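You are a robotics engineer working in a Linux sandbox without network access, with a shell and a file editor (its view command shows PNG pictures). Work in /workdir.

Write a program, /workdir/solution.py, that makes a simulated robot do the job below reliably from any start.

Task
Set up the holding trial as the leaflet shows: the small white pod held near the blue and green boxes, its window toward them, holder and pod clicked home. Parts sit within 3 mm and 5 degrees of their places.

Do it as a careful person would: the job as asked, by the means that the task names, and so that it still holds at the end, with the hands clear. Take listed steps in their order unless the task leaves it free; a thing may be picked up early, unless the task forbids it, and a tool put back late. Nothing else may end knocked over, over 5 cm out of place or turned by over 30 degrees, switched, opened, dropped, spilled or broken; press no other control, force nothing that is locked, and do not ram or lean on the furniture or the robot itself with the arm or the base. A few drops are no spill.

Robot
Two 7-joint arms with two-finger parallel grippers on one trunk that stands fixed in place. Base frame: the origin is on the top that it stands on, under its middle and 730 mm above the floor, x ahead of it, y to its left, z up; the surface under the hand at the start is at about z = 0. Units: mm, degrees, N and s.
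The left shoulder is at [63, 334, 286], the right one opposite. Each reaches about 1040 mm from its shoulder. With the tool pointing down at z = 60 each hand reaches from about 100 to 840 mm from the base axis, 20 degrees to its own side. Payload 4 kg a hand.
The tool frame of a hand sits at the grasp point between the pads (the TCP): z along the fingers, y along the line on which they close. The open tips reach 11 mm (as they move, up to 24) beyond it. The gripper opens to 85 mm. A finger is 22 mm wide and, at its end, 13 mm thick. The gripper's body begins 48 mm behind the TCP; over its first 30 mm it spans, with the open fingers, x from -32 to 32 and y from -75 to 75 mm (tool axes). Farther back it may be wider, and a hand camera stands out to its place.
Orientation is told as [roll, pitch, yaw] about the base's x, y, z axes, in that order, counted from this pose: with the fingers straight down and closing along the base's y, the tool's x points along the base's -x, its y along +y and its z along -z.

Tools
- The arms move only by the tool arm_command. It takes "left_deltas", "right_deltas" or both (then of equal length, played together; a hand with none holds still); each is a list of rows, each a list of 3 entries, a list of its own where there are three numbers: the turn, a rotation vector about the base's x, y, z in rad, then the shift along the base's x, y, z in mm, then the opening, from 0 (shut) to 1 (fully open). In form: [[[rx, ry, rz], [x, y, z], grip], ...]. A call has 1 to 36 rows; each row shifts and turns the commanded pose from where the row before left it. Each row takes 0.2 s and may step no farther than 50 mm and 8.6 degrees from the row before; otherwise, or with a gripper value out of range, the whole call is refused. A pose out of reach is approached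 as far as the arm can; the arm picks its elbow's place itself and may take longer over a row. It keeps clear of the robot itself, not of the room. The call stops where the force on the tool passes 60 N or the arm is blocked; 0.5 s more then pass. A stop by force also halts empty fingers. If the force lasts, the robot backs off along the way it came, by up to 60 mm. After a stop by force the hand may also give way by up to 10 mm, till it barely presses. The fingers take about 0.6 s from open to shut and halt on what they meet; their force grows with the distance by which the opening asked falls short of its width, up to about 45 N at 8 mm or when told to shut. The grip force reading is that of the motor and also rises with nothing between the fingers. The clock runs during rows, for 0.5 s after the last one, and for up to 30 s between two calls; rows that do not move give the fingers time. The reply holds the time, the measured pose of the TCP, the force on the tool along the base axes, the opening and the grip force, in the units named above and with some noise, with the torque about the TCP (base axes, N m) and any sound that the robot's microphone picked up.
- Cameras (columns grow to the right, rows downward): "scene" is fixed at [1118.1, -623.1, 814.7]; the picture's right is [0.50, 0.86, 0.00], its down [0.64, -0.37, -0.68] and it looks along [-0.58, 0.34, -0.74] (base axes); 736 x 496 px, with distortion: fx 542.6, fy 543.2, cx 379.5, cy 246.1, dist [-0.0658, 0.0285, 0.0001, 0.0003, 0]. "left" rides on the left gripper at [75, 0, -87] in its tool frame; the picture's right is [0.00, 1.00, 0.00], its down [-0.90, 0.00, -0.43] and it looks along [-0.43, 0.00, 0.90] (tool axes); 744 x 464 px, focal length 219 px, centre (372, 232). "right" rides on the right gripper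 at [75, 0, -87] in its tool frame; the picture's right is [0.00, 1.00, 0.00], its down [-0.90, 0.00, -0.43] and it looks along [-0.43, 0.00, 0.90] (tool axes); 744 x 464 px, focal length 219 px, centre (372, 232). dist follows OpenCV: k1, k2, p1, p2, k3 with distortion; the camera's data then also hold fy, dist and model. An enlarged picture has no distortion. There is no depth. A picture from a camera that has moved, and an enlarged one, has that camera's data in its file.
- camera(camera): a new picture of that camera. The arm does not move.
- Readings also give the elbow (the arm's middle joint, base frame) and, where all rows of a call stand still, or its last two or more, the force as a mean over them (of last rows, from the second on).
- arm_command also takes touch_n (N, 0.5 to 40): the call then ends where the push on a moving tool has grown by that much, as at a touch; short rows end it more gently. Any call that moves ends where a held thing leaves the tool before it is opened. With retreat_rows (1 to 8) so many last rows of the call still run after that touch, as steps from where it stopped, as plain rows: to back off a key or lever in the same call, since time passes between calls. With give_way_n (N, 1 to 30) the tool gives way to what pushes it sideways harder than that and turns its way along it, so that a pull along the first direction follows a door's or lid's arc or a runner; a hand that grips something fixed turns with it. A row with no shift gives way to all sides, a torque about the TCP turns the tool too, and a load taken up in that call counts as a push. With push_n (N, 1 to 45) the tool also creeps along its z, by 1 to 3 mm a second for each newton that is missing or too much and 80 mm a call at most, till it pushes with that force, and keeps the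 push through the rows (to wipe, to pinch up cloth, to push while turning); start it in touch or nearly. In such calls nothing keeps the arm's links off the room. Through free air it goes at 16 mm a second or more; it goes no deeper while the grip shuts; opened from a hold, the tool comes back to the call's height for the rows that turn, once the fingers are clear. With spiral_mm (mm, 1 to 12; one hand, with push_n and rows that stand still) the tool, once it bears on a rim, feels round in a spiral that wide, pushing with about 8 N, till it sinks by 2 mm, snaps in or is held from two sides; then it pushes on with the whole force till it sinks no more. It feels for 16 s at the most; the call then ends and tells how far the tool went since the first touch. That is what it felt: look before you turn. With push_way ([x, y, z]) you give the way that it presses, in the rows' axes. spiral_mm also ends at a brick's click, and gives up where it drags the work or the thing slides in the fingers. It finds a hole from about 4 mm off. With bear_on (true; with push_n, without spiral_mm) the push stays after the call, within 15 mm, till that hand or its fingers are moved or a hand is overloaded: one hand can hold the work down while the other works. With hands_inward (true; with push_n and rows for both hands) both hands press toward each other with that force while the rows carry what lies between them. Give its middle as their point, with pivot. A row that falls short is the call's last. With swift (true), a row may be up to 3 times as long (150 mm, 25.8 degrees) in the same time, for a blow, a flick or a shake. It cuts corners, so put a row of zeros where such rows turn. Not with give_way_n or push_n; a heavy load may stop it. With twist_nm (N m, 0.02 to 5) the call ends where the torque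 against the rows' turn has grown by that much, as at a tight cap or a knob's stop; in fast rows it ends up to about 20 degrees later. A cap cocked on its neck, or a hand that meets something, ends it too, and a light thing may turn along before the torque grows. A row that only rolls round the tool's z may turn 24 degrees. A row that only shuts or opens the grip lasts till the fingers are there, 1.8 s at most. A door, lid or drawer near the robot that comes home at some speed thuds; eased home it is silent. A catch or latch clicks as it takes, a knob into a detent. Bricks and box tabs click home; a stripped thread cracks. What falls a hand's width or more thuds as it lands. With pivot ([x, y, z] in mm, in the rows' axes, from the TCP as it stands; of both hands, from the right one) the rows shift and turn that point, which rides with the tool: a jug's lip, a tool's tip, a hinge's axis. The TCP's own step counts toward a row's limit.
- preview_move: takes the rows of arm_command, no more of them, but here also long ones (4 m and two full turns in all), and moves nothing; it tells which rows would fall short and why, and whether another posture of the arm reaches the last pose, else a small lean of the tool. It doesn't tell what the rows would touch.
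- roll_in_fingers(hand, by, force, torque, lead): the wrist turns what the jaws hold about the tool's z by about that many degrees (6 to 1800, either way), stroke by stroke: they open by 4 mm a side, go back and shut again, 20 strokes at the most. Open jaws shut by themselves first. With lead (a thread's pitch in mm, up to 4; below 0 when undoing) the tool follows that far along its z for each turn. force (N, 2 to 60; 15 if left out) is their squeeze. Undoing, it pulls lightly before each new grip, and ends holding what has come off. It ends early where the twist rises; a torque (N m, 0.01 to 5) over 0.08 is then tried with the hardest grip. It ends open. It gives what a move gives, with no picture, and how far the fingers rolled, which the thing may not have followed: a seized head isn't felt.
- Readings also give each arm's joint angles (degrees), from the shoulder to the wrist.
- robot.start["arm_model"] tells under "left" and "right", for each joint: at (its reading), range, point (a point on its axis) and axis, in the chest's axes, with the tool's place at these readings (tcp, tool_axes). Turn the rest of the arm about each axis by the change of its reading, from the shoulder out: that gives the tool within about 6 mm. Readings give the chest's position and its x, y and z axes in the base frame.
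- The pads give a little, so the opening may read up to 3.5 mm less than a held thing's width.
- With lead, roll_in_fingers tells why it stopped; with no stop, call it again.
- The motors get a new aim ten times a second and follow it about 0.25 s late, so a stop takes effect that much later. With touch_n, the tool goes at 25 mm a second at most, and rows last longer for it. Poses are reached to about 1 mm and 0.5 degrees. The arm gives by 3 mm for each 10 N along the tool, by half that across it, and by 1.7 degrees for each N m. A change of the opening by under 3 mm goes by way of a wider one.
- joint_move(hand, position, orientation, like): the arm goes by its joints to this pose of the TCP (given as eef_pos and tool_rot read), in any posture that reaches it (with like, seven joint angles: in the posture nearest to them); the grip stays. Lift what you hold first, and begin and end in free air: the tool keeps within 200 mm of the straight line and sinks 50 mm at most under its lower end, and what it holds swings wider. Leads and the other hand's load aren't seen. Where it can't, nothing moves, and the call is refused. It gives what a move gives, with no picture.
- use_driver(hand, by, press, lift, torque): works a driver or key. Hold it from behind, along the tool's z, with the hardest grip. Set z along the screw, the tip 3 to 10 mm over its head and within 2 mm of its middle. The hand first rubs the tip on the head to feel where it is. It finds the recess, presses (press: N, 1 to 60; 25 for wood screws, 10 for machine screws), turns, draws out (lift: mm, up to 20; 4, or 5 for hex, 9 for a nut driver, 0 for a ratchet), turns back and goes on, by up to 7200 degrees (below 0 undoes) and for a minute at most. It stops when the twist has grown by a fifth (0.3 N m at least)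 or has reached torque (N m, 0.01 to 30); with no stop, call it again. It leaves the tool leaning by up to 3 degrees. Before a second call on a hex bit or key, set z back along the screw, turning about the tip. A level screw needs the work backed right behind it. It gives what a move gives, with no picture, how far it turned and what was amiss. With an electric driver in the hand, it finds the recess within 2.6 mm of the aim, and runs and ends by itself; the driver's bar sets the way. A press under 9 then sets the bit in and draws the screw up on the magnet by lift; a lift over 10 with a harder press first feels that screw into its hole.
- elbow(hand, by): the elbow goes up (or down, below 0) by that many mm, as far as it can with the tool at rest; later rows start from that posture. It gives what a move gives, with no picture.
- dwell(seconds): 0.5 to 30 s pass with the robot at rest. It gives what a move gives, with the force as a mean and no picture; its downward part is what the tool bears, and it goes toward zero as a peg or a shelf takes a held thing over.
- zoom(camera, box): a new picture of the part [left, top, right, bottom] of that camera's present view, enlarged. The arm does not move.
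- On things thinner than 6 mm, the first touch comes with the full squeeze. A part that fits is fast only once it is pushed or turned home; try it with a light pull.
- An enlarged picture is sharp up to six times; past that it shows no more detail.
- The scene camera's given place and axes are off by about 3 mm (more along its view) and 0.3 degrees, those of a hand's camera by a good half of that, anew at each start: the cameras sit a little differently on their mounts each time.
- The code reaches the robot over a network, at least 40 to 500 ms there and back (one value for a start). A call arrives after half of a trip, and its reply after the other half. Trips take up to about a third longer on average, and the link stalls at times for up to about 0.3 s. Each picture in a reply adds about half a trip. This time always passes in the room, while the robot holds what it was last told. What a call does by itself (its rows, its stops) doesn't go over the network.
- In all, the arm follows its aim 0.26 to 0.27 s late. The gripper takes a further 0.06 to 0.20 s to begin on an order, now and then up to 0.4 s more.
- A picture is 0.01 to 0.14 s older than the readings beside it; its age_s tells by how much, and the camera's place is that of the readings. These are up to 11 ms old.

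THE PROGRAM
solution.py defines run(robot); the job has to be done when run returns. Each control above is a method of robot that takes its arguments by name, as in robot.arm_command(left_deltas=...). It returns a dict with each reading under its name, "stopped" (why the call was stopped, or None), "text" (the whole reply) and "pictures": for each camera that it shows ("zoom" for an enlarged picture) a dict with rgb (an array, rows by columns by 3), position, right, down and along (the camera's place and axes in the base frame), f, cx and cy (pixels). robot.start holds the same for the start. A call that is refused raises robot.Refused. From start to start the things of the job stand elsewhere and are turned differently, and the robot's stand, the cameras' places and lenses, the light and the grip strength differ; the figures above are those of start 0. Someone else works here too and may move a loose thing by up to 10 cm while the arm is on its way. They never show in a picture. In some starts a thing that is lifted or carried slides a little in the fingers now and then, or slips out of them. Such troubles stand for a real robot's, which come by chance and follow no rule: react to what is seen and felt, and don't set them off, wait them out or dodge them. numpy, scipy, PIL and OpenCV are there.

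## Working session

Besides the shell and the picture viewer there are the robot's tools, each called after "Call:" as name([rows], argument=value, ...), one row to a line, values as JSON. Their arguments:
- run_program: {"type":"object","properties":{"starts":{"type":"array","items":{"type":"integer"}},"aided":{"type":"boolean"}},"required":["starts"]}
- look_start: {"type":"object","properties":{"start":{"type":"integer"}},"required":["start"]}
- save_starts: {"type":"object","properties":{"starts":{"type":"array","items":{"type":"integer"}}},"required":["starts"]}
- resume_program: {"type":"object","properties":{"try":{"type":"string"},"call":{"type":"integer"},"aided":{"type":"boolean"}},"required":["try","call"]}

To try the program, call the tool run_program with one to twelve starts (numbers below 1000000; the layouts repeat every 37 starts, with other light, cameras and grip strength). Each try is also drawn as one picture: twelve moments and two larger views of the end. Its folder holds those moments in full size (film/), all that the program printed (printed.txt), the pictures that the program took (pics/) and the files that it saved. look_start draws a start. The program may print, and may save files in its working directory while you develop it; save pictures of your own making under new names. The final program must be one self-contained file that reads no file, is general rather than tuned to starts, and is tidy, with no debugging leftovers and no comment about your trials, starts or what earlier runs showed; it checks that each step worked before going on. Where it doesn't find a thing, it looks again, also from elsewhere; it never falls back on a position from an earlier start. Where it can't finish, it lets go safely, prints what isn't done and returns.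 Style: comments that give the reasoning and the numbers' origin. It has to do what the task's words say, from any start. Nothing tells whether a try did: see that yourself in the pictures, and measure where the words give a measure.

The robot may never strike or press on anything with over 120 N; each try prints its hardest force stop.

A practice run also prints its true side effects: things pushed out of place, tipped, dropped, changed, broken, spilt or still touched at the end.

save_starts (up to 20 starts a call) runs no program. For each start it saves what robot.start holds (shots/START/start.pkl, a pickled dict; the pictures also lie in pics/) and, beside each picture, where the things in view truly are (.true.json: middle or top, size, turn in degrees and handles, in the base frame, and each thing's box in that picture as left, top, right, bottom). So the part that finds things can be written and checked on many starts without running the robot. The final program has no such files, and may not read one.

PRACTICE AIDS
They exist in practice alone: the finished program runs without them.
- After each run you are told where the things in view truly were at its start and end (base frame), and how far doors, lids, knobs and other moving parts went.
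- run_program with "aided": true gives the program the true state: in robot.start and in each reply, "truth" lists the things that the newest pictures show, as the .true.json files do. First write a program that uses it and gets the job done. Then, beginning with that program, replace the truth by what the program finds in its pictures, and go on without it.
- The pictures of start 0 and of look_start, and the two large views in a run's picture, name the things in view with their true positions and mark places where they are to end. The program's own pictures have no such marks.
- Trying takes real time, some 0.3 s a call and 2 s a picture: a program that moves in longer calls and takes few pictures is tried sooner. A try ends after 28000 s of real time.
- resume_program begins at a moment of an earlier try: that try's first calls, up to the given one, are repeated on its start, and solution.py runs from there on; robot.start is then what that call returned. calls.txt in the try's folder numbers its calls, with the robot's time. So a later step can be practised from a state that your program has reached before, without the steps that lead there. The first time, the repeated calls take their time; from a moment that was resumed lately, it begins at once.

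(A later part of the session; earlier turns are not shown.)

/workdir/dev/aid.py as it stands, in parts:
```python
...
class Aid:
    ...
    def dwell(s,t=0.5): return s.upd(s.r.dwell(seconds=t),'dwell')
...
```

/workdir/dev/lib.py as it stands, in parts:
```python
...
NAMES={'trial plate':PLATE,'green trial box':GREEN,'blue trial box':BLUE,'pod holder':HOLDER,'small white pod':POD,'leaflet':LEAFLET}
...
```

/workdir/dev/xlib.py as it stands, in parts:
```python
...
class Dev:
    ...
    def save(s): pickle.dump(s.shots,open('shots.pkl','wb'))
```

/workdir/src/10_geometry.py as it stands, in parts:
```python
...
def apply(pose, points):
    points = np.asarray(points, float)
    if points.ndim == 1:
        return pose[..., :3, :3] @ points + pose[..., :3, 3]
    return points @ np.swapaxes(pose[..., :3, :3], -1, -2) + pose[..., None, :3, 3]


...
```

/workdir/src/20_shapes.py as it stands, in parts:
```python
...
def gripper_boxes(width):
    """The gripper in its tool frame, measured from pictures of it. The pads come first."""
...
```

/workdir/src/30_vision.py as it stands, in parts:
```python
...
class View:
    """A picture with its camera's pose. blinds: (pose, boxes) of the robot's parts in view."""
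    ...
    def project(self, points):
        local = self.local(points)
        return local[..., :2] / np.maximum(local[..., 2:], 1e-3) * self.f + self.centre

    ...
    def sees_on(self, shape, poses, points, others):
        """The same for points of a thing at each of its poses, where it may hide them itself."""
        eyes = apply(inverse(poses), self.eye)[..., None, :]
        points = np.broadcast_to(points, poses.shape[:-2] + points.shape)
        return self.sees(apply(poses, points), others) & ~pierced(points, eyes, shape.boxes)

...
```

```bash
cd /workdir && cat dev/trace.py dev/lib.py dev/p1.py build.sh; cat runs/014_start29/log.txt | head -150
```

```text
import pickle, time, traceback
NAMES={'trial plate':PLATE,'green trial box':GREEN,'blue trial box':BLUE,'pod holder':HOLDER,'small white pod':POD,'leaflet':LEAFLET}
LOG=open('log.txt','w'); STATE=dict(job=None,truth={},n=0,calls=0); VIEWS=[]
def log(*a):
    j=STATE['job']; print(f"{j.arm.reply['t']:6.1f} c{STATE['calls']}" if j else '',*a,file=LOG,flush=True)
def desc(shape,pose):
    if pose is None: return 'None'
    c=apply(pose,shape.middle); R=pose[:3,:3]
    return f"({c[0]:.1f},{c[1]:.1f},{c[2]:.1f}) y{np.degrees(np.arctan2(R[1,0],R[0,0])):.1f} t{np.degrees(np.arccos(np.clip(R[2,2],-1,1))):.1f}"
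def tr(shape):
    t=STATE['truth'].get(shape); return f"T{tuple(int(x) for x in t['centre'])} y{t['yaw']:.0f} t{t['tilt']}" if t else ''
def wrap(owner,name,before=None,after=None):
    f=getattr(owner,name) if not isinstance(owner,dict) else owner[name]
    def g(*a,**k):
        if before: before(*a,**k)
        t0=time.time()
        try: r=f(*a,**k)
        except Setback as e:
            if not getattr(e,'told',0): e.told=1; log('!! SETBACK in',name,':',e)
            raise
        if after: after(r,time.time()-t0,*a,**k)
        return r
    if isinstance(owner,dict): owner[name]=g
    else: setattr(owner,name,g)
class Spy:
    def __init__(s,robot): s.r=robot; s.start=robot.start; s.Refused=robot.Refused
    def __getattr__(s,n):
        def f(**k):
            STATE['calls']+=1
            r=getattr(s.r,n)(**k)
            for t in r.get('truth',[]):
                if t['name'] in NAMES: STATE['truth'][NAMES[t['name']]]=t
            if r.get('stopped') or r.get('heard'):
                log('   ',n,{a:b for a,b in k.items() if 'deltas' not in a and a!='push_way'},'heard',r.get('heard'),str(r['stopped'])[:100].replace('(right hand)',''),r.get('right_eef_pos'),'w',r.get('right_width'),r.get('the right tool went since the first touch',''))
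            if n=='joint_move':
                d=np.round(np.array(k['like'])-STATE['job'].arm.posture)
                if abs(d).max()>15: log('    posture fix',d)
            if n in('zoom','camera'): STATE['pic']=list(r['pictures'].values())[0]
            return r
        return f
def _look(v,dt,arm,*a):
    v.id=len(VIEWS); j=STATE['job']
    p=dict(STATE['pic']); p['rgb']=cv2.imencode('.png',p['rgb'])[1]
    VIEWS.append(dict(pic=p,tool=arm.pose,mount=arm.mount,white=arm.white,width=arm.width,poses={k.name:x for k,x in j.poses.items()},held=j.held and j.held.name,hold=j.hold,truth={k.name:t for k,t in STATE['truth'].items()},call=STATE['calls']))
wrap(Arm,'look',after=_look)
def _search(r,dt,shape,views,others,keys,*a,**k):
    if not r: log('  search',shape.name,'nothing',len(keys),'keys',tr(shape)); return
    b=r[0]; riv=[f for f in r if shape.error(f.pose,b.pose)[1]>30 or shape.error(f.pose,b.pose)[0]>25]
    log(f"  search {shape.name[:5]} v{[v.id for v in views]} m{b.match:.2f} e{b.evidence:.0f} iv{b.in_view:.1f}",desc(shape,b.pose),tr(shape),f"rival m{riv[0].match:.2f} e{riv[0].evidence:.0f}" if riv else '',k or '',f'{dt:.0f}s')
wrap(globals(),'search',after=_search)
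def _conf(r,dt,job,shape,pose,view,*a):
    f=Fit(shape,job.poses[shape],[view],job.room.solids(shape)); log(f'  confirm {shape.name[:5]} v{view.id} m{f.match:.2f} iv{f.in_view:.2f} moved',np.round(shape.error(job.poses[shape],pose),1),desc(shape,job.poses[shape]),tr(shape))
wrap(Job,'confirm',after=_conf)
def _mh0(job): STATE['hold']=job.hold
def _mh(r,dt,job):
    d=job.hold@inverse(STATE['hold']); m=job.held.middle
    p=VIEWS[-1]['pic']; v=View(dict(p,rgb=cv2.imdecode(p['rgb'],1)),job.arm.pose@job.arm.mount,job.arm.white,[(job.arm.pose,gripper_boxes(job.arm.width)[:-2])])
    f=Fit(job.held,job.arm.pose@job.hold,[v],job.room.solids())
    log(f'  hold v{len(VIEWS)-1} m{f.match:.2f} change',np.round(apply(job.hold,m)-apply(STATE['hold'],m),1),np.round(np.degrees(turn_between(STATE['hold'],job.hold)),1),desc(job.held,job.arm.pose@job.hold),tr(job.held),f'{dt:.0f}s')
wrap(Job,'measure_hold',_mh0,_mh)
wrap(Job,'calibrate',after=lambda r,dt,job: log('calibrated',np.round(job.arm.mount[:3,3],2),desc(PLATE,job.poses[PLATE]),tr(PLATE)))
wrap(Job,'overview',before=lambda job,*a: log('overview',a))
wrap(Job,'step',before=lambda job,part: log('STEP',part.name))
for n in ('pick','insert','bring_down','travel','free_hand','find','check_grip'): wrap(Job,n)
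def _tf(r,dt,room,part,targets):
    if r is None: log('  transfer: none',len(targets[0]),f'{dt:.0f}s'); return
    w,g,t=r; log(f'  transfer w{w:.0f} tilt {tilt(room.poses[part]@g):.0f}->{tilt(t@g):.0f} tip',np.round(apply(g,finger_reach(w)*Z)),'to',desc(part,t),'q',np.round(room.model.solve(np.array([room.poses[part]@g,t@g]))[0]).astype(int).tolist(),f'{dt:.0f}s')
wrap(Room,'transfer',after=_tf)
_init=Job.__init__
def _ji(s,robot): _init(s,Spy(robot)); STATE['job']=s
Job.__init__=_ji
_run=run
def run(robot):
    t0=time.time()
    try: _run(robot)
    except Exception: log(traceback.format_exc()); raise
    finally:
        log('END undone',[p.name for p in STATE['job'].undone()],f'real {time.time()-t0:.0f}s, cpu {time.process_time():.0f}s, pics {len(VIEWS)}')
        pickle.dump(dict(views=VIEWS,start={k:v for k,v in robot.start.items() if k!='pictures'}),open('views.pkl','wb'))
import glob,pickle,time,sys
for _f in sorted(glob.glob('/workdir/src/*.py')): exec(compile(open(_f).read(),_f,'exec'))
from PIL import Image
NAMES={'trial plate':PLATE,'green trial box':GREEN,'blue trial box':BLUE,'pod holder':HOLDER,'small white pod':POD,'leaflet':LEAFLET}
def desc(shape,pose):
    c=apply(pose,shape.middle); R=pose[:3,:3]
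    return f"({c[0]:.1f},{c[1]:.1f},{c[2]:.1f}) yaw {np.degrees(np.arctan2(R[1,0],R[0,0])):.1f} tilt {np.degrees(np.arccos(np.clip(R[2,2],-1,1))):.1f} zdir {np.degrees(np.arctan2(R[1,2],R[0,2])):.0f}"
def overlay(view,things,k=1,others=[]):
    im=cv2.resize(view.rgb,None,fx=k,fy=k,interpolation=cv2.INTER_CUBIC)
    for shape,pose in things:
        s=view.sees_on(shape,pose,shape.dense[0],others)
        for p in view.project(apply(pose,shape.dense[0][s])):
            u,v=(p*k).astype(int)
            im[v,u]=(255,0,0)
    return im
exec(open('/workdir/dev/lib.py').read())
import json
def layout(s):
    st=pickle.load(open(f'/workdir/shots/{s}/start.pkl','rb')); th={}
    for c in ['scene','left','right']:
        for t in json.load(open(f'/workdir/shots/{s}/pics/000_{c}.true.json'))['things']:
            if t['name'] in NAMES: th[NAMES[t['name']]]=t
    room=Room(Kinematics(st))
    th.setdefault(PLATE,dict(centre=[590,-357,17],yaw=135,tilt=0))
    for sh,t in th.items():
        R=turn(Z,t['yaw']); c=np.array(t['centre'],float)
        if sh is LEAFLET: room.poses[sh]=frame(R,c*(1,1,0))@frame(turn(X,-60)@turn(Z,180),(0,96,0)) if 0 else frame(turn(Z,t['yaw'])@turn(X,60),c*(1,1,0)+R@(0,-96,0)); continue
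        if t['tilt']>45: R=R@turn(Y if s%2 else X,90) @np.eye(3); R=turn(Z,0 if s%2 else 90)@R
        room.poses[sh]=moved(sh.resting(R[None],max(0,t.get('foot_top_z',[0])[0]))[0],c*(1,1,0))
    g=flat_grid(600,20)+(400,-300,0); u=g[:,0]+g[:,1]
    room.bare=g[(u<350)&(u>0)] if s!=9 else g[(g[:,0]<330)&(g[:,1]>-580)]
    return st,room
if __name__=='__main__':
  for s in map(int,sys.argv[1:]):
    st,room=layout(s); out=f'{s:2d}'; t0=time.time()
    mount=inverse(tool_pose(st))@camera_pose(st['pictures']['right'])
    aim=frame(DOWN,(400,-100,350))
    for part in PARTS:
      out+=f' | {part.name[0]}'
      for k in range(3):
        try:
            used=[]
            for i in range(2):
                t=room.viewpoint(part,room.poses[part],mount,room.model.solve(aim[None])[0][0],used); used.append(t@mount)
                room.route(aim,t,[(np.eye(4),gripper_boxes(85))],HEADROOM); aim=t
            plan=room.transfer(part,room.seats(part)); direct=bool(plan)
            plan=plan or room.transfer(part,room.stops(part,room.poses[part]))
            if not plan: out+=' NONE'; room.poses[part]=room.seat(part); break
            w,g,t=plan; pick=room.poses[part]@g
            out+=f" {'' if direct else 'STOP '}w{w:.0f} {tilt(pick):.0f}>{tilt(t@g):.0f} z{apply(g,finger_reach(w)*Z)[2]:.0f}"
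            room.route(aim,pick@BACK,[(np.eye(4),gripper_boxes(w+PLAY))],HEADROOM)
            del room.poses[part]
            r=room.route(moved(pick,LIFT*Z),moved(t,(55 if part is POD else 35)*Z)@g,[(np.eye(4),gripper_boxes(w)),(inverse(g),part.boxes)],25)
            out+=f' h{lowest(r[1]@inverse(g),part.boxes).max():.0f}'
            room.poses[part]=t; aim=t@g@BACK
            if direct: break
        except Setback as e: out+=f' !!{e}'; room.poses[part]=room.seat(part); break
    print(out,f'{time.time()-t0:.0f}s',flush=True)
#!/bin/bash
cd /workdir
python3 - "$@" <<'P'
import glob,sys
parts=[open(f).read().strip('\n') for f in sorted(glob.glob('src/*.py'))+sys.argv[1:]]
open('solution.py','w').write('\n\n\n'.join(parts)+'\n')
P
python3 -m py_compile solution.py && wc -l solution.py
   3.2 c1 overview (0,)
   3.2 c2     posture fix [-116.   -4.  -93.  -11.   -3.    3.  249.]
  17.6 c5     posture fix [35.  0. -0. -0.  0. -0. -0.]
  21.3 c8     posture fix [  70.    0.    1.   -0.   47.    0. -228.]
  35.0 c11     posture fix [44.  0. -2. -0.  1.  0. -1.]
  39.1 c13   search plate v[0, 1, 2, 3] m0.81 e2961 iv3.5 (590.2,-359.3,17.3) y135.1 t0.4 T(590, -357, 17) y135 t0 rival m0.18 e-62  2s
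  39.1 c13   search leafl v[0, 1, 2, 3] m0.59 e3439 iv2.6 (384.3,-566.4,99.8) y138.3 t59.2 T(410, -538, 133) y138 t0 rival m0.13 e181  2s
  39.1 c13   search green v[0, 1, 2, 3] m0.67 e1238 iv2.0 (767.2,-442.5,20.5) y50.9 t1.3 T(767, -441, 21) y51 t0 rival m0.52 e877  6s
  39.1 c13   search blue  v[0, 1, 2, 3] m0.63 e681 iv2.1 (684.2,-521.5,33.5) y42.9 t1.8 T(685, -519, 31) y44 t0 rival m0.56 e555  3s
  39.1 c13   search holde v[0, 1, 2, 3] m0.47 e997 iv2.7 (351.2,-188.9,60.0) y-59.1 t1.6 T(351, -187, 61) y-61 t0 rival m0.22 e333  6s
  39.1 c13   search pod v[0, 1, 2, 3] m0.58 e610 iv2.2 (569.1,-159.3,29.2) y167.8 t2.8 T(569, -158, 30) y166 t0 rival m0.58 e522  10s
 116.2 c31 calibrated [ 75.03  -0.65 -86.68] (590.4,-357.2,17.0) y135.0 t0.0 T(590, -357, 17) y135 t0
 116.2 c31 STEP green box
 135.9 c40   search green v[8, 9] m0.87 e1124 iv1.4 (767.0,-440.5,20.9) y51.0 t0.5 T(767, -441, 21) y51 t0 rival m0.88 e700  3s
 135.9 c40   transfer w56 tilt 0->0 tip [ 0.  0. 17.] to (615.8,-382.6,30.0) y135.0 t0.0 q [[-9, 74, 0, 27, 0, 79, -120], [-6, 49, 0, 81, 0, 49, -39]] 1s
 147.5 c45   confirm green v10 m0.85 iv0.68 moved [0.5 0.2] (766.8,-440.8,21.2) y51.0 t0.4 T(767, -441, 21) y51 t0
 156.7 c51   hold v11 m0.76 change [-0.5  0.2  0.4] [-0.  -0.3 -0. ] (766.8,-440.8,51.5) y51.1 t0.7 T(767, -441, 51) y51 t0 2s
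 163.7 c54   hold v12 m0.76 change [ 0.  -0.   0.1] [-0.   0.6  0. ] (616.2,-383.2,55.7) y134.9 t0.7 T(616, -383, 56) y135 t0 3s
 165.8 c56     arm_command {'touch_n': 3} heard None stopped in row 8 : the force on the tool changed by as much as was asked; the commanded  [616.2, -383.5, 46.8] w 56.2 
 168.2 c57     arm_command {'push_n': 8, 'spiral_mm': 3} heard None stopped in row 3 : it sank and bears again, or is held from two sides; the commanded pos [615.5, -383.7, 47.2] w 56.2 [-0.6, 0.1, 0.4]
 178.5 c59   hold v13 m0.78 change [0.1 0.  0.1] [-0.  -0.6 -0.1] (615.4,-383.3,30.5) y134.7 t1.1 T(615, -383, 30) y135 t1 3s
 183.0 c63   confirm green v14 m0.82 iv0.68 moved [0.4 0.2] (615.4,-382.8,30.0) y134.9 t0.1 T(615, -383, 30) y135 t0
 183.0 c63 STEP blue box
 197.6 c69     posture fix [  4.  -2.  18.   1. -15.  -2.   5.]
 200.4 c71   search blue  v[15, 16] m0.66 e608 iv1.5 (684.6,-519.1,30.8) y43.9 t0.1 T(685, -519, 31) y44 t0 rival m0.43 e339  2s
 200.4 c71   transfer w50 tilt 0->0 tip [ 0.  0. 31.] to (607.0,-374.4,74.0) y134.9 t0.1 q [[-17, 61, 0, 54, 0, 65, -29], [-5, 44, 0, 81, 0, 54, 50]] 1s
 212.4 c76   confirm blue  v17 m0.87 iv0.58 moved [0.5 0.6] (684.6,-519.5,31.1) y44.0 t0.6 T(685, -519, 31) y44 t0
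 221.6 c82   hold v18 m0.77 change [-0.9  0.1  1.3] [ 0.  -0.1 -0.1] (684.9,-519.9,60.7) y44.1 t0.8 T(685, -520, 61) y44 t0 3s
 228.5 c85   hold v19 m0.79 change [ 0.1 -0.   0.1] [-0.   0.1 -0.1] (607.3,-374.5,100.1) y134.8 t0.1 T(607, -375, 100) y135 t1 2s
 230.4 c87     arm_command {'touch_n': 3} heard None stopped in row 7 : the force on the tool changed by as much as was asked; the commanded  [607.6, -374.8, 104.0] w 50.0 
 251.0 c90   hold v20 m0.69 change [-0.7  0.1 -3.5] [ 0. -4. -0.] (605.6,-374.1,78.1) y133.1 t3.8 T(606, -374, 75) y133 t1 3s
 253.1 c91 !! SETBACK in insert : the arm fell short
 263.9 c95   hold v21 m0.83 change [ 0.5 -0.   2.8] [-0.  5. -0.] (383.8,-56.9,50.2) y-90.0 t4.9 T(384, -57, 50) y-90 t5 3s
 266.0 c97     arm_command {'touch_n': 3} heard None stopped in row 6 : the force on the tool changed by as much as was asked; the commanded  [383.4, -57.1, 53.5] w 50.0 
 270.8 c99 overview (0,)
 277.4 c101     posture fix [ 25.  -4.  38.   1. -12.   4.  12.]
 284.7 c105     posture fix [11. -1. 16.  1. -4.  2.  4.]
 304.3 c114     posture fix [13. -1. 18.  1. -5. -2.  5.]
 307.0 c116 STEP blue box
 325.5 c123     posture fix [ 16.  -3.  28.   0. -16.  -3.  14.]
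 328.6 c125   search blue  v[26, 27] m0.88 e588 iv1.3 (384.6,-57.0,30.8) y89.7 t0.1 T(385, -57, 31) y-90 t0 rival m0.54 e312  3s
 328.6 c125   transfer w50 tilt 0->0 tip [ 0.  0. 31.] to (607.0,-374.4,74.0) y-45.1 t0.1 q [[40, 37, 0, 110, 0, 33, 139], [-5, 44, 0, 81, 0, 54, 50]] 1s
 338.3 c127     posture fix [ 24.  -5.  35.   1. -21.  -3.  20.]
 342.9 c130   confirm blue  v28 m0.87 iv0.58 moved [0.4 0.4] (384.5,-56.9,31.2) y89.8 t0.5 T(385, -57, 31) y-90 t0
 352.0 c136   hold v29 m0.82 change [-1.   0.1  1.4] [ 0.1 -0.3 -0. ] (384.7,-56.7,61.0) y89.8 t0.8 T(385, -57, 61) y-90 t0 3s
 363.3 c140   hold v30 m0.77 change [ 0. -0.  0.] [ 0.1  0.1 -0. ] (606.8,-374.2,100.7) y-45.1 t0.2 T(607, -374, 101) y135 t1 3s
 365.2 c142     arm_command {'touch_n': 3} heard None stopped in row 7 : the force on the tool changed by as much as was asked; the commanded  [607.1, -373.5, 97.0] w 50.1 
 385.8 c145   hold v31 m0.70 change [ 0.   0.  -2.8] [ 0.  -2.4 -0.1] (606.5,-374.0,77.0) y-45.9 t2.7 T(606, -374, 74) y134 t1 3s
 390.0 c147 !! SETBACK in travel : the arm fell short
 401.7 c151   hold v32 m0.82 change [-0.1  0.   2.8] [-0.   2.2  0. ] (274.0,-65.3,48.1) y90.2 t2.5 T(274, -65, 48) y-90 t3 2s
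 403.6 c153     arm_command {'touch_n': 3} heard None stopped in row 6 : the force on the tool changed by as much as was asked; the commanded  [273.7, -66.1, 53.8] w 50.1 
 408.0 c155 overview (0,)
 417.7 c158     posture fix [-28.  -2. -40.  -1.  10.  -6. -11.]
 444.6 c171     posture fix [13. -1. 19.  1. -5. -3.  5.]
 447.4 c173 STEP blue box
 464.1 c180     posture fix [ 19.  -3.  27.   1. -12.  -3.  13.]
 467.1 c182   search blue  v[37, 38] m0.88 e587 iv1.3 (274.0,-65.8,31.0) y90.4 t0.2 T(274, -66, 31) y-90 t0 rival m0.53 e306  2s
 467.1 c182   transfer w50 tilt 0->0 tip [ 0.  0. 31.] to (607.0,-374.4,74.0) y-45.1 t0.1 q [[51, 30, 0, 126, 0, 24, 130], [-5, 44, 0, 81, 0, 54, 50]] 1s
 475.9 c184     posture fix [ 21.  -2.  27.   1. -12.  -1.  13.]
 480.2 c187   confirm blue  v39 m0.86 iv0.58 moved [0.3 0.7] (273.8,-65.7,31.1) y90.1 t0.5 T(274, -66, 31) y-90 t0
 489.4 c193   hold v40 m0.83 change [-0.5  0.1  0.5] [ 0.  -0.6 -0. ] (273.7,-66.2,60.9) y89.9 t0.9 T(274, -66, 61) y-90 t0 3s
 502.5 c197   hold v41 m0.77 change [0.1 0.  0.1] [-0.   0.2 -0.1] (607.0,-373.7,100.7) y-44.9 t0.1 T(607, -374, 101) y135 t1 2s
 504.4 c199     arm_command {'touch_n': 3} heard None stopped in row 7 : the force on the tool changed by as much as was asked; the commanded  [606.6, -373.8, 96.2] w 50.1 
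 525.0 c202   hold v42 m0.71 change [ 0.4  0.1 -3.3] [ 0.1 -2.3 -0. ] (606.0,-374.7,77.8) y-45.1 t1.7 T(605, -375, 74) y135 t1 3s
 530.4 c206   hold v43 m0.78 change [-0.4 -0.   3.3] [-0.1  2.2 -0. ] (603.6,-376.1,90.3) y-45.4 t1.6 T(603, -376, 90) y135 t2 2s
 532.4 c208     arm_command {'touch_n': 3} heard None stopped in row 5 : the force on the tool changed by as much as was asked; the commanded  [604.0, -375.0, 104.1] w 50.1 
 534.0 c209     arm_command {'push_n': 8, 'spiral_mm': 3} heard None stopped in row 3 : it sank and bears again, or is held from two sides; the commanded pos [606.6, -373.8, 95.8] w 50.1 [2.5, 1.2, -8.0]
 541.8 c211   hold v44 m0.70 change [-0.3  0.  -1.8] [ 0.1 -1.9 -0. ] (606.2,-374.4,75.7) y-45.1 t2.4 T(606, -374, 74) y135 t0 3s
 546.5 c215   confirm blue  v45 m0.74 iv0.50 moved [0.6 0.4] (606.7,-373.9,74.2) y-45.2 t0.3 T(606, -374, 74) y135 t0
 546.5 c215 STEP holder
 551.2 c217     posture fix [-23.  -1. -30.  -1.   9.   2. -11.]
 561.8 c221     posture fix [-19.  -1. -26.  -1.   8.  -6. -10.]
 564.9 c223   search holde v[46, 47] m0.82 e866 iv1.3 (351.1,-186.6,60.3) y-60.8 t0.2 T(351, -187, 61) y-61 t0 rival m0.32 e398  3s
 564.9 c223   transfer w45 tilt 0->0 tip [ 0.  0. 71.] to (543.3,-310.2,72.5) y135.0 t0.0 q [[26, 22, 0, 126, 0, 31, -87], [2, 36, 0, 95, 0, 49, 133]] 1s
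 575.2 c227   confirm holde v48 m0.81 iv0.56 moved [0.5 0.1] (350.9,-187.0,60.7) y-60.7 t0.2 T(351, -187, 61) y-61 t0
 584.2 c233   hold v49 m0.79 change [ 0.9 -0.  -0. ] [0.6 0.1 0. ] (350.5,-188.2,90.6) y-60.6 t0.5 T(351, -188, 90) y-61 t0 3s
 596.5 c237   hold v50 m0.77 change [ 0.1  0.  -0. ] [-0.2  0.1 -0. ] (541.8,-310.5,107.7) y135.1 t0.3 T(542, -311, 108) y135 t0 3s
 598.6 c239     arm_command {'touch_n': 3} heard None stopped in row 8 : the force on the tool changed by as much as was asked; the commanded  [543.7, -311.4, 118.9] w 44.4 
 600.9 c240     arm_command {'push_n': 20, 'spiral_mm': 3} heard snap stopped in row 3 : it sank and bears again, or is held from two sides; the commanded pos [546.8, -311.4, 109.8] w 44.4 [3.0, 0.0, -5.7]
 606.3 c242   hold v51 m0.73 change [ 0.2 -0.2 -0.2] [ 0.2  0.1 -0. ] (544.6,-310.0,73.5) y135.1 t2.0 T(545, -310, 73) y135 t2 3s
 611.0 c246   confirm holde v52 m0.78 iv0.52 moved [1.7 1.4] (545.0,-310.4,73.0) y135.1 t1.3 T(545, -310, 73) y135 t2
 611.0 c246 STEP pod
 614.8 c248     posture fix [ 29.  -9.  46.   1. -37. -11.  31.]
 625.3 c252     posture fix [-15.  -2. -34.  -2.  24.  -2. -15.]
 628.7 c254   search pod v[53, 54] m0.70 e542 iv1.5 (569.0,-158.5,30.8) y166.6 t0.2 T(569, -158, 30) y166 t0 rival m0.56 e350  3s
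 628.7 c254   transfer w38 tilt 0->1 tip [-10.  -0.  28.] to (546.4,-310.9,122.1) y135.1 t1.3 q [[18, 48, 0, 84, 0, 48, 149], [1, 35, 0, 89, 0, 57, 134]] 1s
 639.3 c256     posture fix [ 18.  -5.  35.   1. -26.  -4.  19.]
 643.9 c259   confirm pod v55 m0.70 iv0.57 moved [0.5 0.6] (568.8,-158.2,31.2) y166.0 t0.1 T(569, -158, 30) y166 t0
 653.0 c265   hold v56 m0.70 change [0.4 0.1 0.3] [-0.  -0.4  0. ] (568.8,-157.6,60.3) y166.1 t0.3 T(569, -158, 60) y166 t0 3s
 660.1 c268   hold v57 m0.73 change [ 0.4  0.  -0.4] [ 0.1 -0.   0. ] (545.5,-311.3,178.2) y135.2 t1.3 T(546, -312, 177) y135 t1 3s
 662.3 c270     arm_command {'touch_n': 3} heard None stopped in row 12 : the force on the tool changed by as much as was asked; the commanded [554.7, -319.0, 157.1] w 37.7 
 665.5 c271     arm_command {'push_n': 20, 'spiral_mm': 3} heard snap stopped in row 3 : it sank and bears again, or is held from two sides; the commanded pos [555.3, -318.7, 144.8] w 37.7 [0.6, -0.1, -0.9]
 669.4 c273   hold v58 m0.53 change [ 0.3 -0.   0.4] [0. 1. 0.] (546.8,-310.6,123.6) y135.0 t2.9 T(547, -311, 123) y135 t2 3s
 674.0 c277   confirm pod v59 m0.59 iv0.51 moved [0.8 0.7] (547.1,-311.0,122.7) y135.5 t1.9 T(547, -311, 123) y135 t2
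 674.0 c277 END undone [] real 586s, cpu 84s, pics 60
```

```bash
cd /workdir && cat > dev/views.py <<'E'
exec(open('/workdir/dev/lib.py').read())
BY={s.name:s for s in NAMES.values()}
def load(run):
    return pickle.load(open(glob.glob(f'/workdir/runs/{run}_*/views.pkl')[0],'rb'))
def mkview(d):
    p=dict(d['pic']); p['rgb']=cv2.imdecode(p['rgb'],1)
    return View(p,d['tool']@d['mount'],d['white'],[(d['tool'],gripper_boxes(d['width'])[:-2])])
def things(d):
    t=[(BY[k],p) for k,p in d['poses'].items()]
    if d['held'] and d['held'] not in d['poses']: t.append((BY[d['held']],d['tool']@d['hold']))
    return t
def draw(d,th=None):
    v=mkview(d); th=things(d) if th is None else th; im=v.rgb.copy()
    for sh,p in th:
        oth=[(q,s.boxes) for s,q in th if s is not sh]
        s=v.sees_on(sh,p,sh.dense[0],oth)
        for x in v.project(apply(p,sh.dense[0][s])):
            cv2.circle(im,(int(x[0]),int(x[1])),1,(255,0,0),-1)
    return im
if __name__=='__main__':
    D=load(sys.argv[1]); ims=[]
    for i in sys.argv[2:]:
        raw=i.endswith('r'); i=int(i.rstrip('r'))
        im=mkview(D['views'][i]).rgb.copy() if raw else draw(D['views'][i])
        im=cv2.resize(im,(744,464)); cv2.putText(im,str(i),(5,25),0,0.8,(255,0,255),2); ims.append(im)
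    while len(ims)%2: ims.append(ims[0]*0)
    Image.fromarray(np.vstack([np.hstack(ims[k:k+2]) for k in range(0,len(ims),2)])).save('/workdir/v.png')
E
python3 dev/views.py 014 19 31 51 58 59r 52; sed -n 85,92p runs/014_start29/calls.txt | cut -c1-400; ls runs/014_start29
```

```text
85 228.6 s zoom
86 230.4 s arm_command
87 232.3 s arm_command
88 249.9 s arm_command
89 251.0 s dwell
90 251.1 s zoom
91 253.1 s arm_command
92 261.2 s arm_command
calls.txt
film
film.png
log.txt
pics
printed.txt
solution.py
views.pkl
```

View /workdir/v.png

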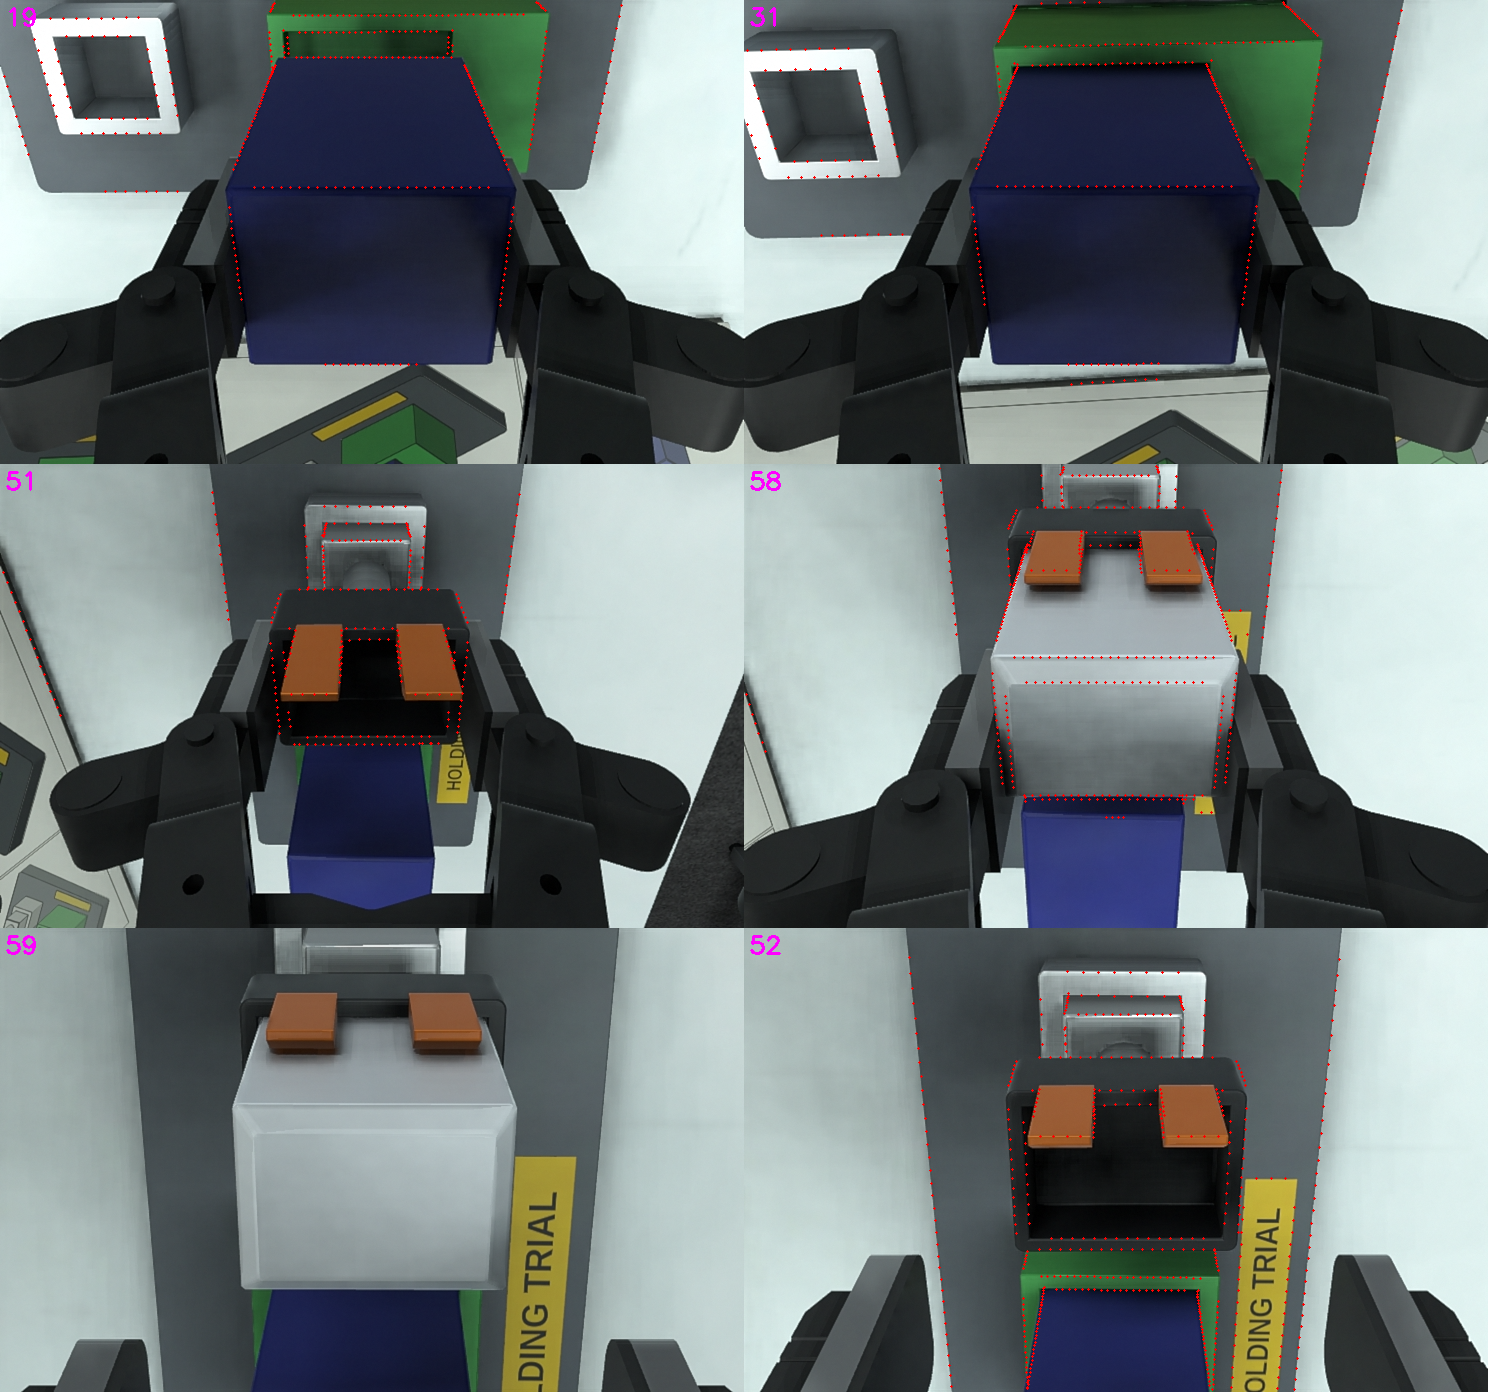

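```bash
cd /workdir && cat > solution.py <<'E'
import numpy as np
def show(tag,r):
    print(tag,r['right_eef_pos'],r['right_tool_rot'],'F',r['right_wrist_force'],'M',r['right_torque'],r.get('heard'),r['stopped'],[(t['centre'],t['yaw'],t['tilt']) for t in r.get('truth',[]) if 'blue' in t['name']])
def run(robot):
    print(robot.start['text'][:700]); show('start',robot.start)
    Zr=[[0,0,0],[0,0,0],0]
    show('dwell',robot.dwell(seconds=0.5))
    show('give',robot.arm_command(right_deltas=[Zr]*8,give_way_n=1))
    show('give',robot.arm_command(right_deltas=[Zr]*8,give_way_n=1))
    show('dwell',robot.dwell(seconds=0.5))
    show('lift',robot.arm_command(right_deltas=[[[0,0,0],[0,0,10],0]]*3+[Zr]*3))
E
```

```text
(no output)
```

Call:
resume_program(try="014_start29", call=88, aided=true)

```text
start 29: the program ran to its end; ended at 266 s after 5 calls; force stops 0; side effects: ht blue is still touched; picture: runs/015_start29/film.png
truly, at the start (base frame, mm): green trial box middle [767.0, -441.0, 21.0], turned 51.0 degrees; blue trial box middle [685.0, -519.0, 31.0], turned 44.0 degrees; pod holder middle [351.0, -187.0, 61.0], turned -61.0 degrees; small white pod middle [569.0, -158.0, 30.0], turned 166.0 degrees; leaflet middle [410.0, -538.0, 133.0], turned 138.0 degrees; trial plate middle [590.0, -357.0, 17.0], turned 135.0 degrees; parts mat middle [431.0, -206.0, 2.0], turned 118.0 degrees
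truly, at the end (base frame, mm): green trial box middle [616.0, -382.0, 30.0], turned 135.0 degrees; blue trial box middle [611.0, -369.0, 100.0], turned 137.0 degrees; pod holder middle [351.0, -187.0, 61.0], turned -61.0 degrees; small white pod middle [569.0, -158.0, 30.0], turned 166.0 degrees; trial plate middle [590.0, -357.0, 17.0], turned 135.0 degrees; leaflet middle [410.0, -538.0, 133.0], turned 138.0 degrees; parts mat middle [431.0, -206.0, 2.0], turned 118.0 degrees
t: 257.7
left_eef_pos: [418.8, 300.4, 351.9]
left_tool_rot: [-0.1, -0.1, 0.1]
left_wrist_force: [-0.5, -0.3, 0.0]
left_mean force: [0.03, -0.06, -0.02]
left_torque: [-0.03, 0.01, 0.0]
left_width: 85.3
left_grasp_force: 0.0
left_joint angles: [4.1, 6.6, -0.3, 91.1, -0.1, 82.2, 175.5]
left_elbow: [106.6, 332.6, 705.0]
right_eef_pos: [608.5, -373.2, 96.6]
right_tool_rot: [-0.2, -0.9, -133.5]
right_wrist_force: [-8.5, -3.6, 8.3]
right_mean force: [-1.58, 0.64, 7.25]
right_torque: [-0.18, 0.4, -0.21]
right_width: 50.1
right_grasp_force: 41.7
right_joint angles: [-14.8, 46.5, -19.2, 79.5, 17.0, 57.6, 38.3]
right_elbow: [352.7, -414.0, 576.6]
right joints allow a turn about the tool's z of: [260.0,
start [608.5, -373.2, 96.6] [-0.2, -0.9, -133.5] F [-8.5, -3.6, 8.3] M [-0.18, 0.4, -0.21] None None [([608.0, -374.0, 74.0], 137.0, 0)]
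dwell [608.6, -373.2, 96.6] [-0.2, -0.9, -133.6] F [-7.8, -4.0, 7.9] M [-0.2, 0.44, -0.24] None None [([608.0, -374.0, 74.0], 136.0, 0)]
give [608.7, -373.2, 96.6] [-0.2, -0.8, -133.9] F [-7.9, -4.6, 9.2] M [-0.19, 0.42, -0.36] None None [([608.0, -374.0, 74.0], 136.0, 0)]
give [608.8, -373.2, 96.6] [-0.1, -0.8, -133.8] F [-6.9, -4.1, 7.7] M [-0.16, 0.44, -0.34] None None [([608.0, -374.0, 74.0], 136.0, 0)]
dwell [608.8, -373.2, 96.6] [-0.1, -0.7, -133.8] F [-6.8, -3.4, 6.7] M [-0.13, 0.44, -0.32] None None [([608.0, -374.0, 74.0], 136.0, 0)]
lift [611.4, -368.6, 122.1] [0.1, 0.2, -133.3] F [0.3, -0.3, -0.6] M [0.03, 0.03, -0.01] None None [([611.0, -369.0, 100.0], 137.0, 1)]
```

```bash
cd /workdir && cat > solution.py <<'E'
import numpy as np
def show(tag,r):
    print(tag,r['t'],r['right_eef_pos'],r['right_tool_rot'],'F',r['right_wrist_force'],'M',r['right_torque'],r.get('heard'),r['stopped'],[(t['centre'],t['yaw'],t['tilt']) for t in r.get('truth',[]) if 'blue' in t['name']])
def run(robot):
    print(robot.start['text'][700:]); show('start',robot.start); s=robot.start
    Zr=[[0,0,0],[0,0,0],0]
    r=robot.joint_move(hand='right',position=s['right_eef_pos'],orientation=s['right_tool_rot'],like=s['right_joint angles']); show('jm',r)
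    show('dwell',robot.dwell(seconds=0.5))
    show('lift',robot.arm_command(right_deltas=[[[0,0,0],[0,0,10],0]]*3+[Zr]*3))
E
```

```text
(no output)
```

Call:
resume_program(try="014_start29", call=88, aided=true)

```text
start 29: the program ran to its end; ended at 262 s after 3 calls; force stops 0; side effects: ht blue is still touched; picture: runs/016_start29/film.png
truly, at the start (base frame, mm): green trial box middle [767.0, -441.0, 21.0], turned 51.0 degrees; blue trial box middle [685.0, -519.0, 31.0], turned 44.0 degrees; pod holder middle [351.0, -187.0, 61.0], turned -61.0 degrees; small white pod middle [569.0, -158.0, 30.0], turned 166.0 degrees; leaflet middle [410.0, -538.0, 133.0], turned 138.0 degrees; trial plate middle [590.0, -357.0, 17.0], turned 135.0 degrees; parts mat middle [431.0, -206.0, 2.0], turned 118.0 degrees
truly, at the end (base frame, mm): green trial box middle [616.0, -383.0, 30.0], turned 135.0 degrees; blue trial box middle [607.0, -374.0, 104.0], turned 136.0 degrees; pod holder middle [351.0, -187.0, 61.0], turned -61.0 degrees; small white pod middle [569.0, -158.0, 30.0], turned 166.0 degrees; trial plate middle [590.0, -357.0, 17.0], turned 135.0 degrees; leaflet middle [410.0, -538.0, 133.0], turned 138.0 degrees; parts mat middle [431.0, -206.0, 2.0], turned 118.0 degrees
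 -160.0]
the right tool went since the first touch: [0.7, 1.5, -0.1]
chest position: [-0.0, -0.0, 285.8]
chest axes: [[1.0, 0.0, 0.0002], [0.0, 1.0, -0.0001], [-0.0002, 0.0001, 1.0]]
start 257.7 [608.5, -373.2, 96.6] [-0.2, -0.9, -133.5] F [-8.5, -3.6, 8.3] M [-0.18, 0.4, -0.21] None None [([608.0, -374.0, 74.0], 137.0, 0)]
jm 258.6 [608.5, -373.5, 96.7] [-0.3, -1.0, -133.6] F [-1.1, 0.7, 1.6] M [-0.02, 0.0, -0.04] None None [([608.0, -374.0, 74.0], 136.0, 0)]
dwell 259.6 [608.6, -373.4, 96.7] [-0.3, -1.0, -133.6] F [-0.4, -1.3, 0.2] M [-0.04, -0.02, 0.01] None None [([608.0, -374.0, 74.0], 136.0, 0)]
lift 261.5 [608.3, -372.8, 126.5] [-0.3, -1.0, -133.6] F [0.1, 0.6, -1.6] M [0.0, 0.01, 0.01] None None [([607.0, -374.0, 104.0], 136.0, 0)]
```

```bash
cd /workdir && cat > solution.py <<'E'
import numpy as np
def show(tag,r):
    print(tag,r['t'],r['right_eef_pos'],r['right_tool_rot'],'F',r['right_wrist_force'],'M',r['right_torque'],r.get('heard'),r['stopped'],[(t['centre'],t['yaw'],t['tilt'],t.get('top')) for t in r.get('truth',[]) if 'holder' in t['name']])
def run(robot):
    show('start',robot.start); s=robot.start
    def mv(d,g=0,n=4): 
        r=robot.arm_command(right_deltas=[[[0,0,0],d,g]]+[[[0,0,0],[0,0,0],g]]*n); show(str(d),r); return r
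    mv([0,0,0])
    mv([-2.8,0.5,0])
    mv([-2,0,0])
    mv([-2,0,0])
    mv([4,0,0])
    mv([0,0,0],0.7)
    mv([0,0,60]if 0 else [0,0,45],0.7)
    r=robot.camera(camera='right'); print([t for t in r['truth'] if 'holder' in t['name']])
E
```

```text
(no output)
```

Call:
resume_program(try="014_start29", call=240, aided=true)

```text
start 29: the program ran to its end; ended at 632 s after 8 calls; force stops 0; side effects: none; picture: runs/017_start29/film.png
truly, at the start (base frame, mm): green trial box middle [767.0, -441.0, 21.0], turned 51.0 degrees; blue trial box middle [685.0, -519.0, 31.0], turned 44.0 degrees; pod holder middle [351.0, -187.0, 61.0], turned -61.0 degrees; small white pod middle [569.0, -158.0, 30.0], turned 166.0 degrees; leaflet middle [410.0, -538.0, 133.0], turned 138.0 degrees; trial plate middle [590.0, -357.0, 17.0], turned 135.0 degrees; parts mat middle [431.0, -206.0, 2.0], turned 118.0 degrees
truly, at the end (base frame, mm): green trial box middle [615.0, -383.0, 30.0], turned 135.0 degrees; blue trial box middle [604.0, -377.0, 78.0], turned 136.0 degrees; pod holder middle [543.0, -310.0, 73.0], turned 135.0 degrees; small white pod middle [569.0, -158.0, 30.0], turned 166.0 degrees; trial plate middle [590.0, -357.0, 17.0], turned 135.0 degrees; parts mat middle [431.0, -206.0, 2.0], turned 118.0 degrees; leaflet middle [410.0, -538.0, 133.0], turned 138.0 degrees
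start 620.8 [544.2, -311.4, 109.4] [0.2, 0.4, -45.1] F [-1.4, 1.2, 1.1] M [-0.06, 0.03, 0.05] snap stopped in row 3 (right hand): it sank and bears again, or is held from two sides; the commanded pose is now the measured one [([544.0, -310.0, 73.0], 135.0, 0, None)]
[0, 0, 0] 622.4 [544.3, -311.4, 109.4] [0.1, 0.5, -45.1] F [-0.6, 0.0, 0.2] M [0.03, 0.07, 0.09] None None [([544.0, -310.0, 73.0], 135.0, 0, None)]
[-2.8, 0.5, 0] 624.0 [543.4, -311.1, 109.6] [0.4, 0.0, -45.1] F [2.7, -1.5, -1.5] M [-0.09, -0.15, 0.0] None None [([543.0, -310.0, 73.0], 135.0, 0, None)]
[-2, 0, 0] 625.7 [542.9, -311.0, 109.4] [0.8, -0.3, -45.1] F [5.1, 0.7, -2.7] M [-0.11, -0.44, 0.05] None None [([543.0, -310.0, 73.0], 135.0, 1, None)]
[-2, 0, 0] 627.3 [542.0, -311.0, 109.4] [1.1, -0.7, -45.2] F [8.9, -1.6, -4.2] M [-0.09, -0.64, 0.02] None None [([542.0, -310.0, 73.0], 135.0, 1, None)]
[4, 0, 0] 628.9 [543.0, -310.9, 109.5] [0.7, -0.2, -45.2] F [3.1, -0.9, -1.3] M [0.01, -0.4, 0.0] None None [([543.0, -310.0, 73.0], 135.0, 1, None)]
[0, 0, 0] 630.7 [540.8, -310.3, 109.1] [0.2, 0.7, -45.2] F [0.5, 0.4, 0.1] M [0.02, -0.03, -0.01] None None [([543.0, -310.0, 73.0], 135.0, 1, None)]
[0, 0, 45] 632.3 [541.1, -312.3, 156.1] [0.2, 0.7, -45.2] F [0.0, 0.4, 0.0] M [0.01, 0.0, 0.0] None None [([543.0, -310.0, 73.0], 135.0, 1, None)]
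[{'name': 'pod holder', 'centre': [543.0, -310.0, 73.0], 'size': [36.0, 45.0, 113.0], 'yaw': 135.0, 'tilt': 1, 'foot_top_z': [16.0, 130.0]}]
```

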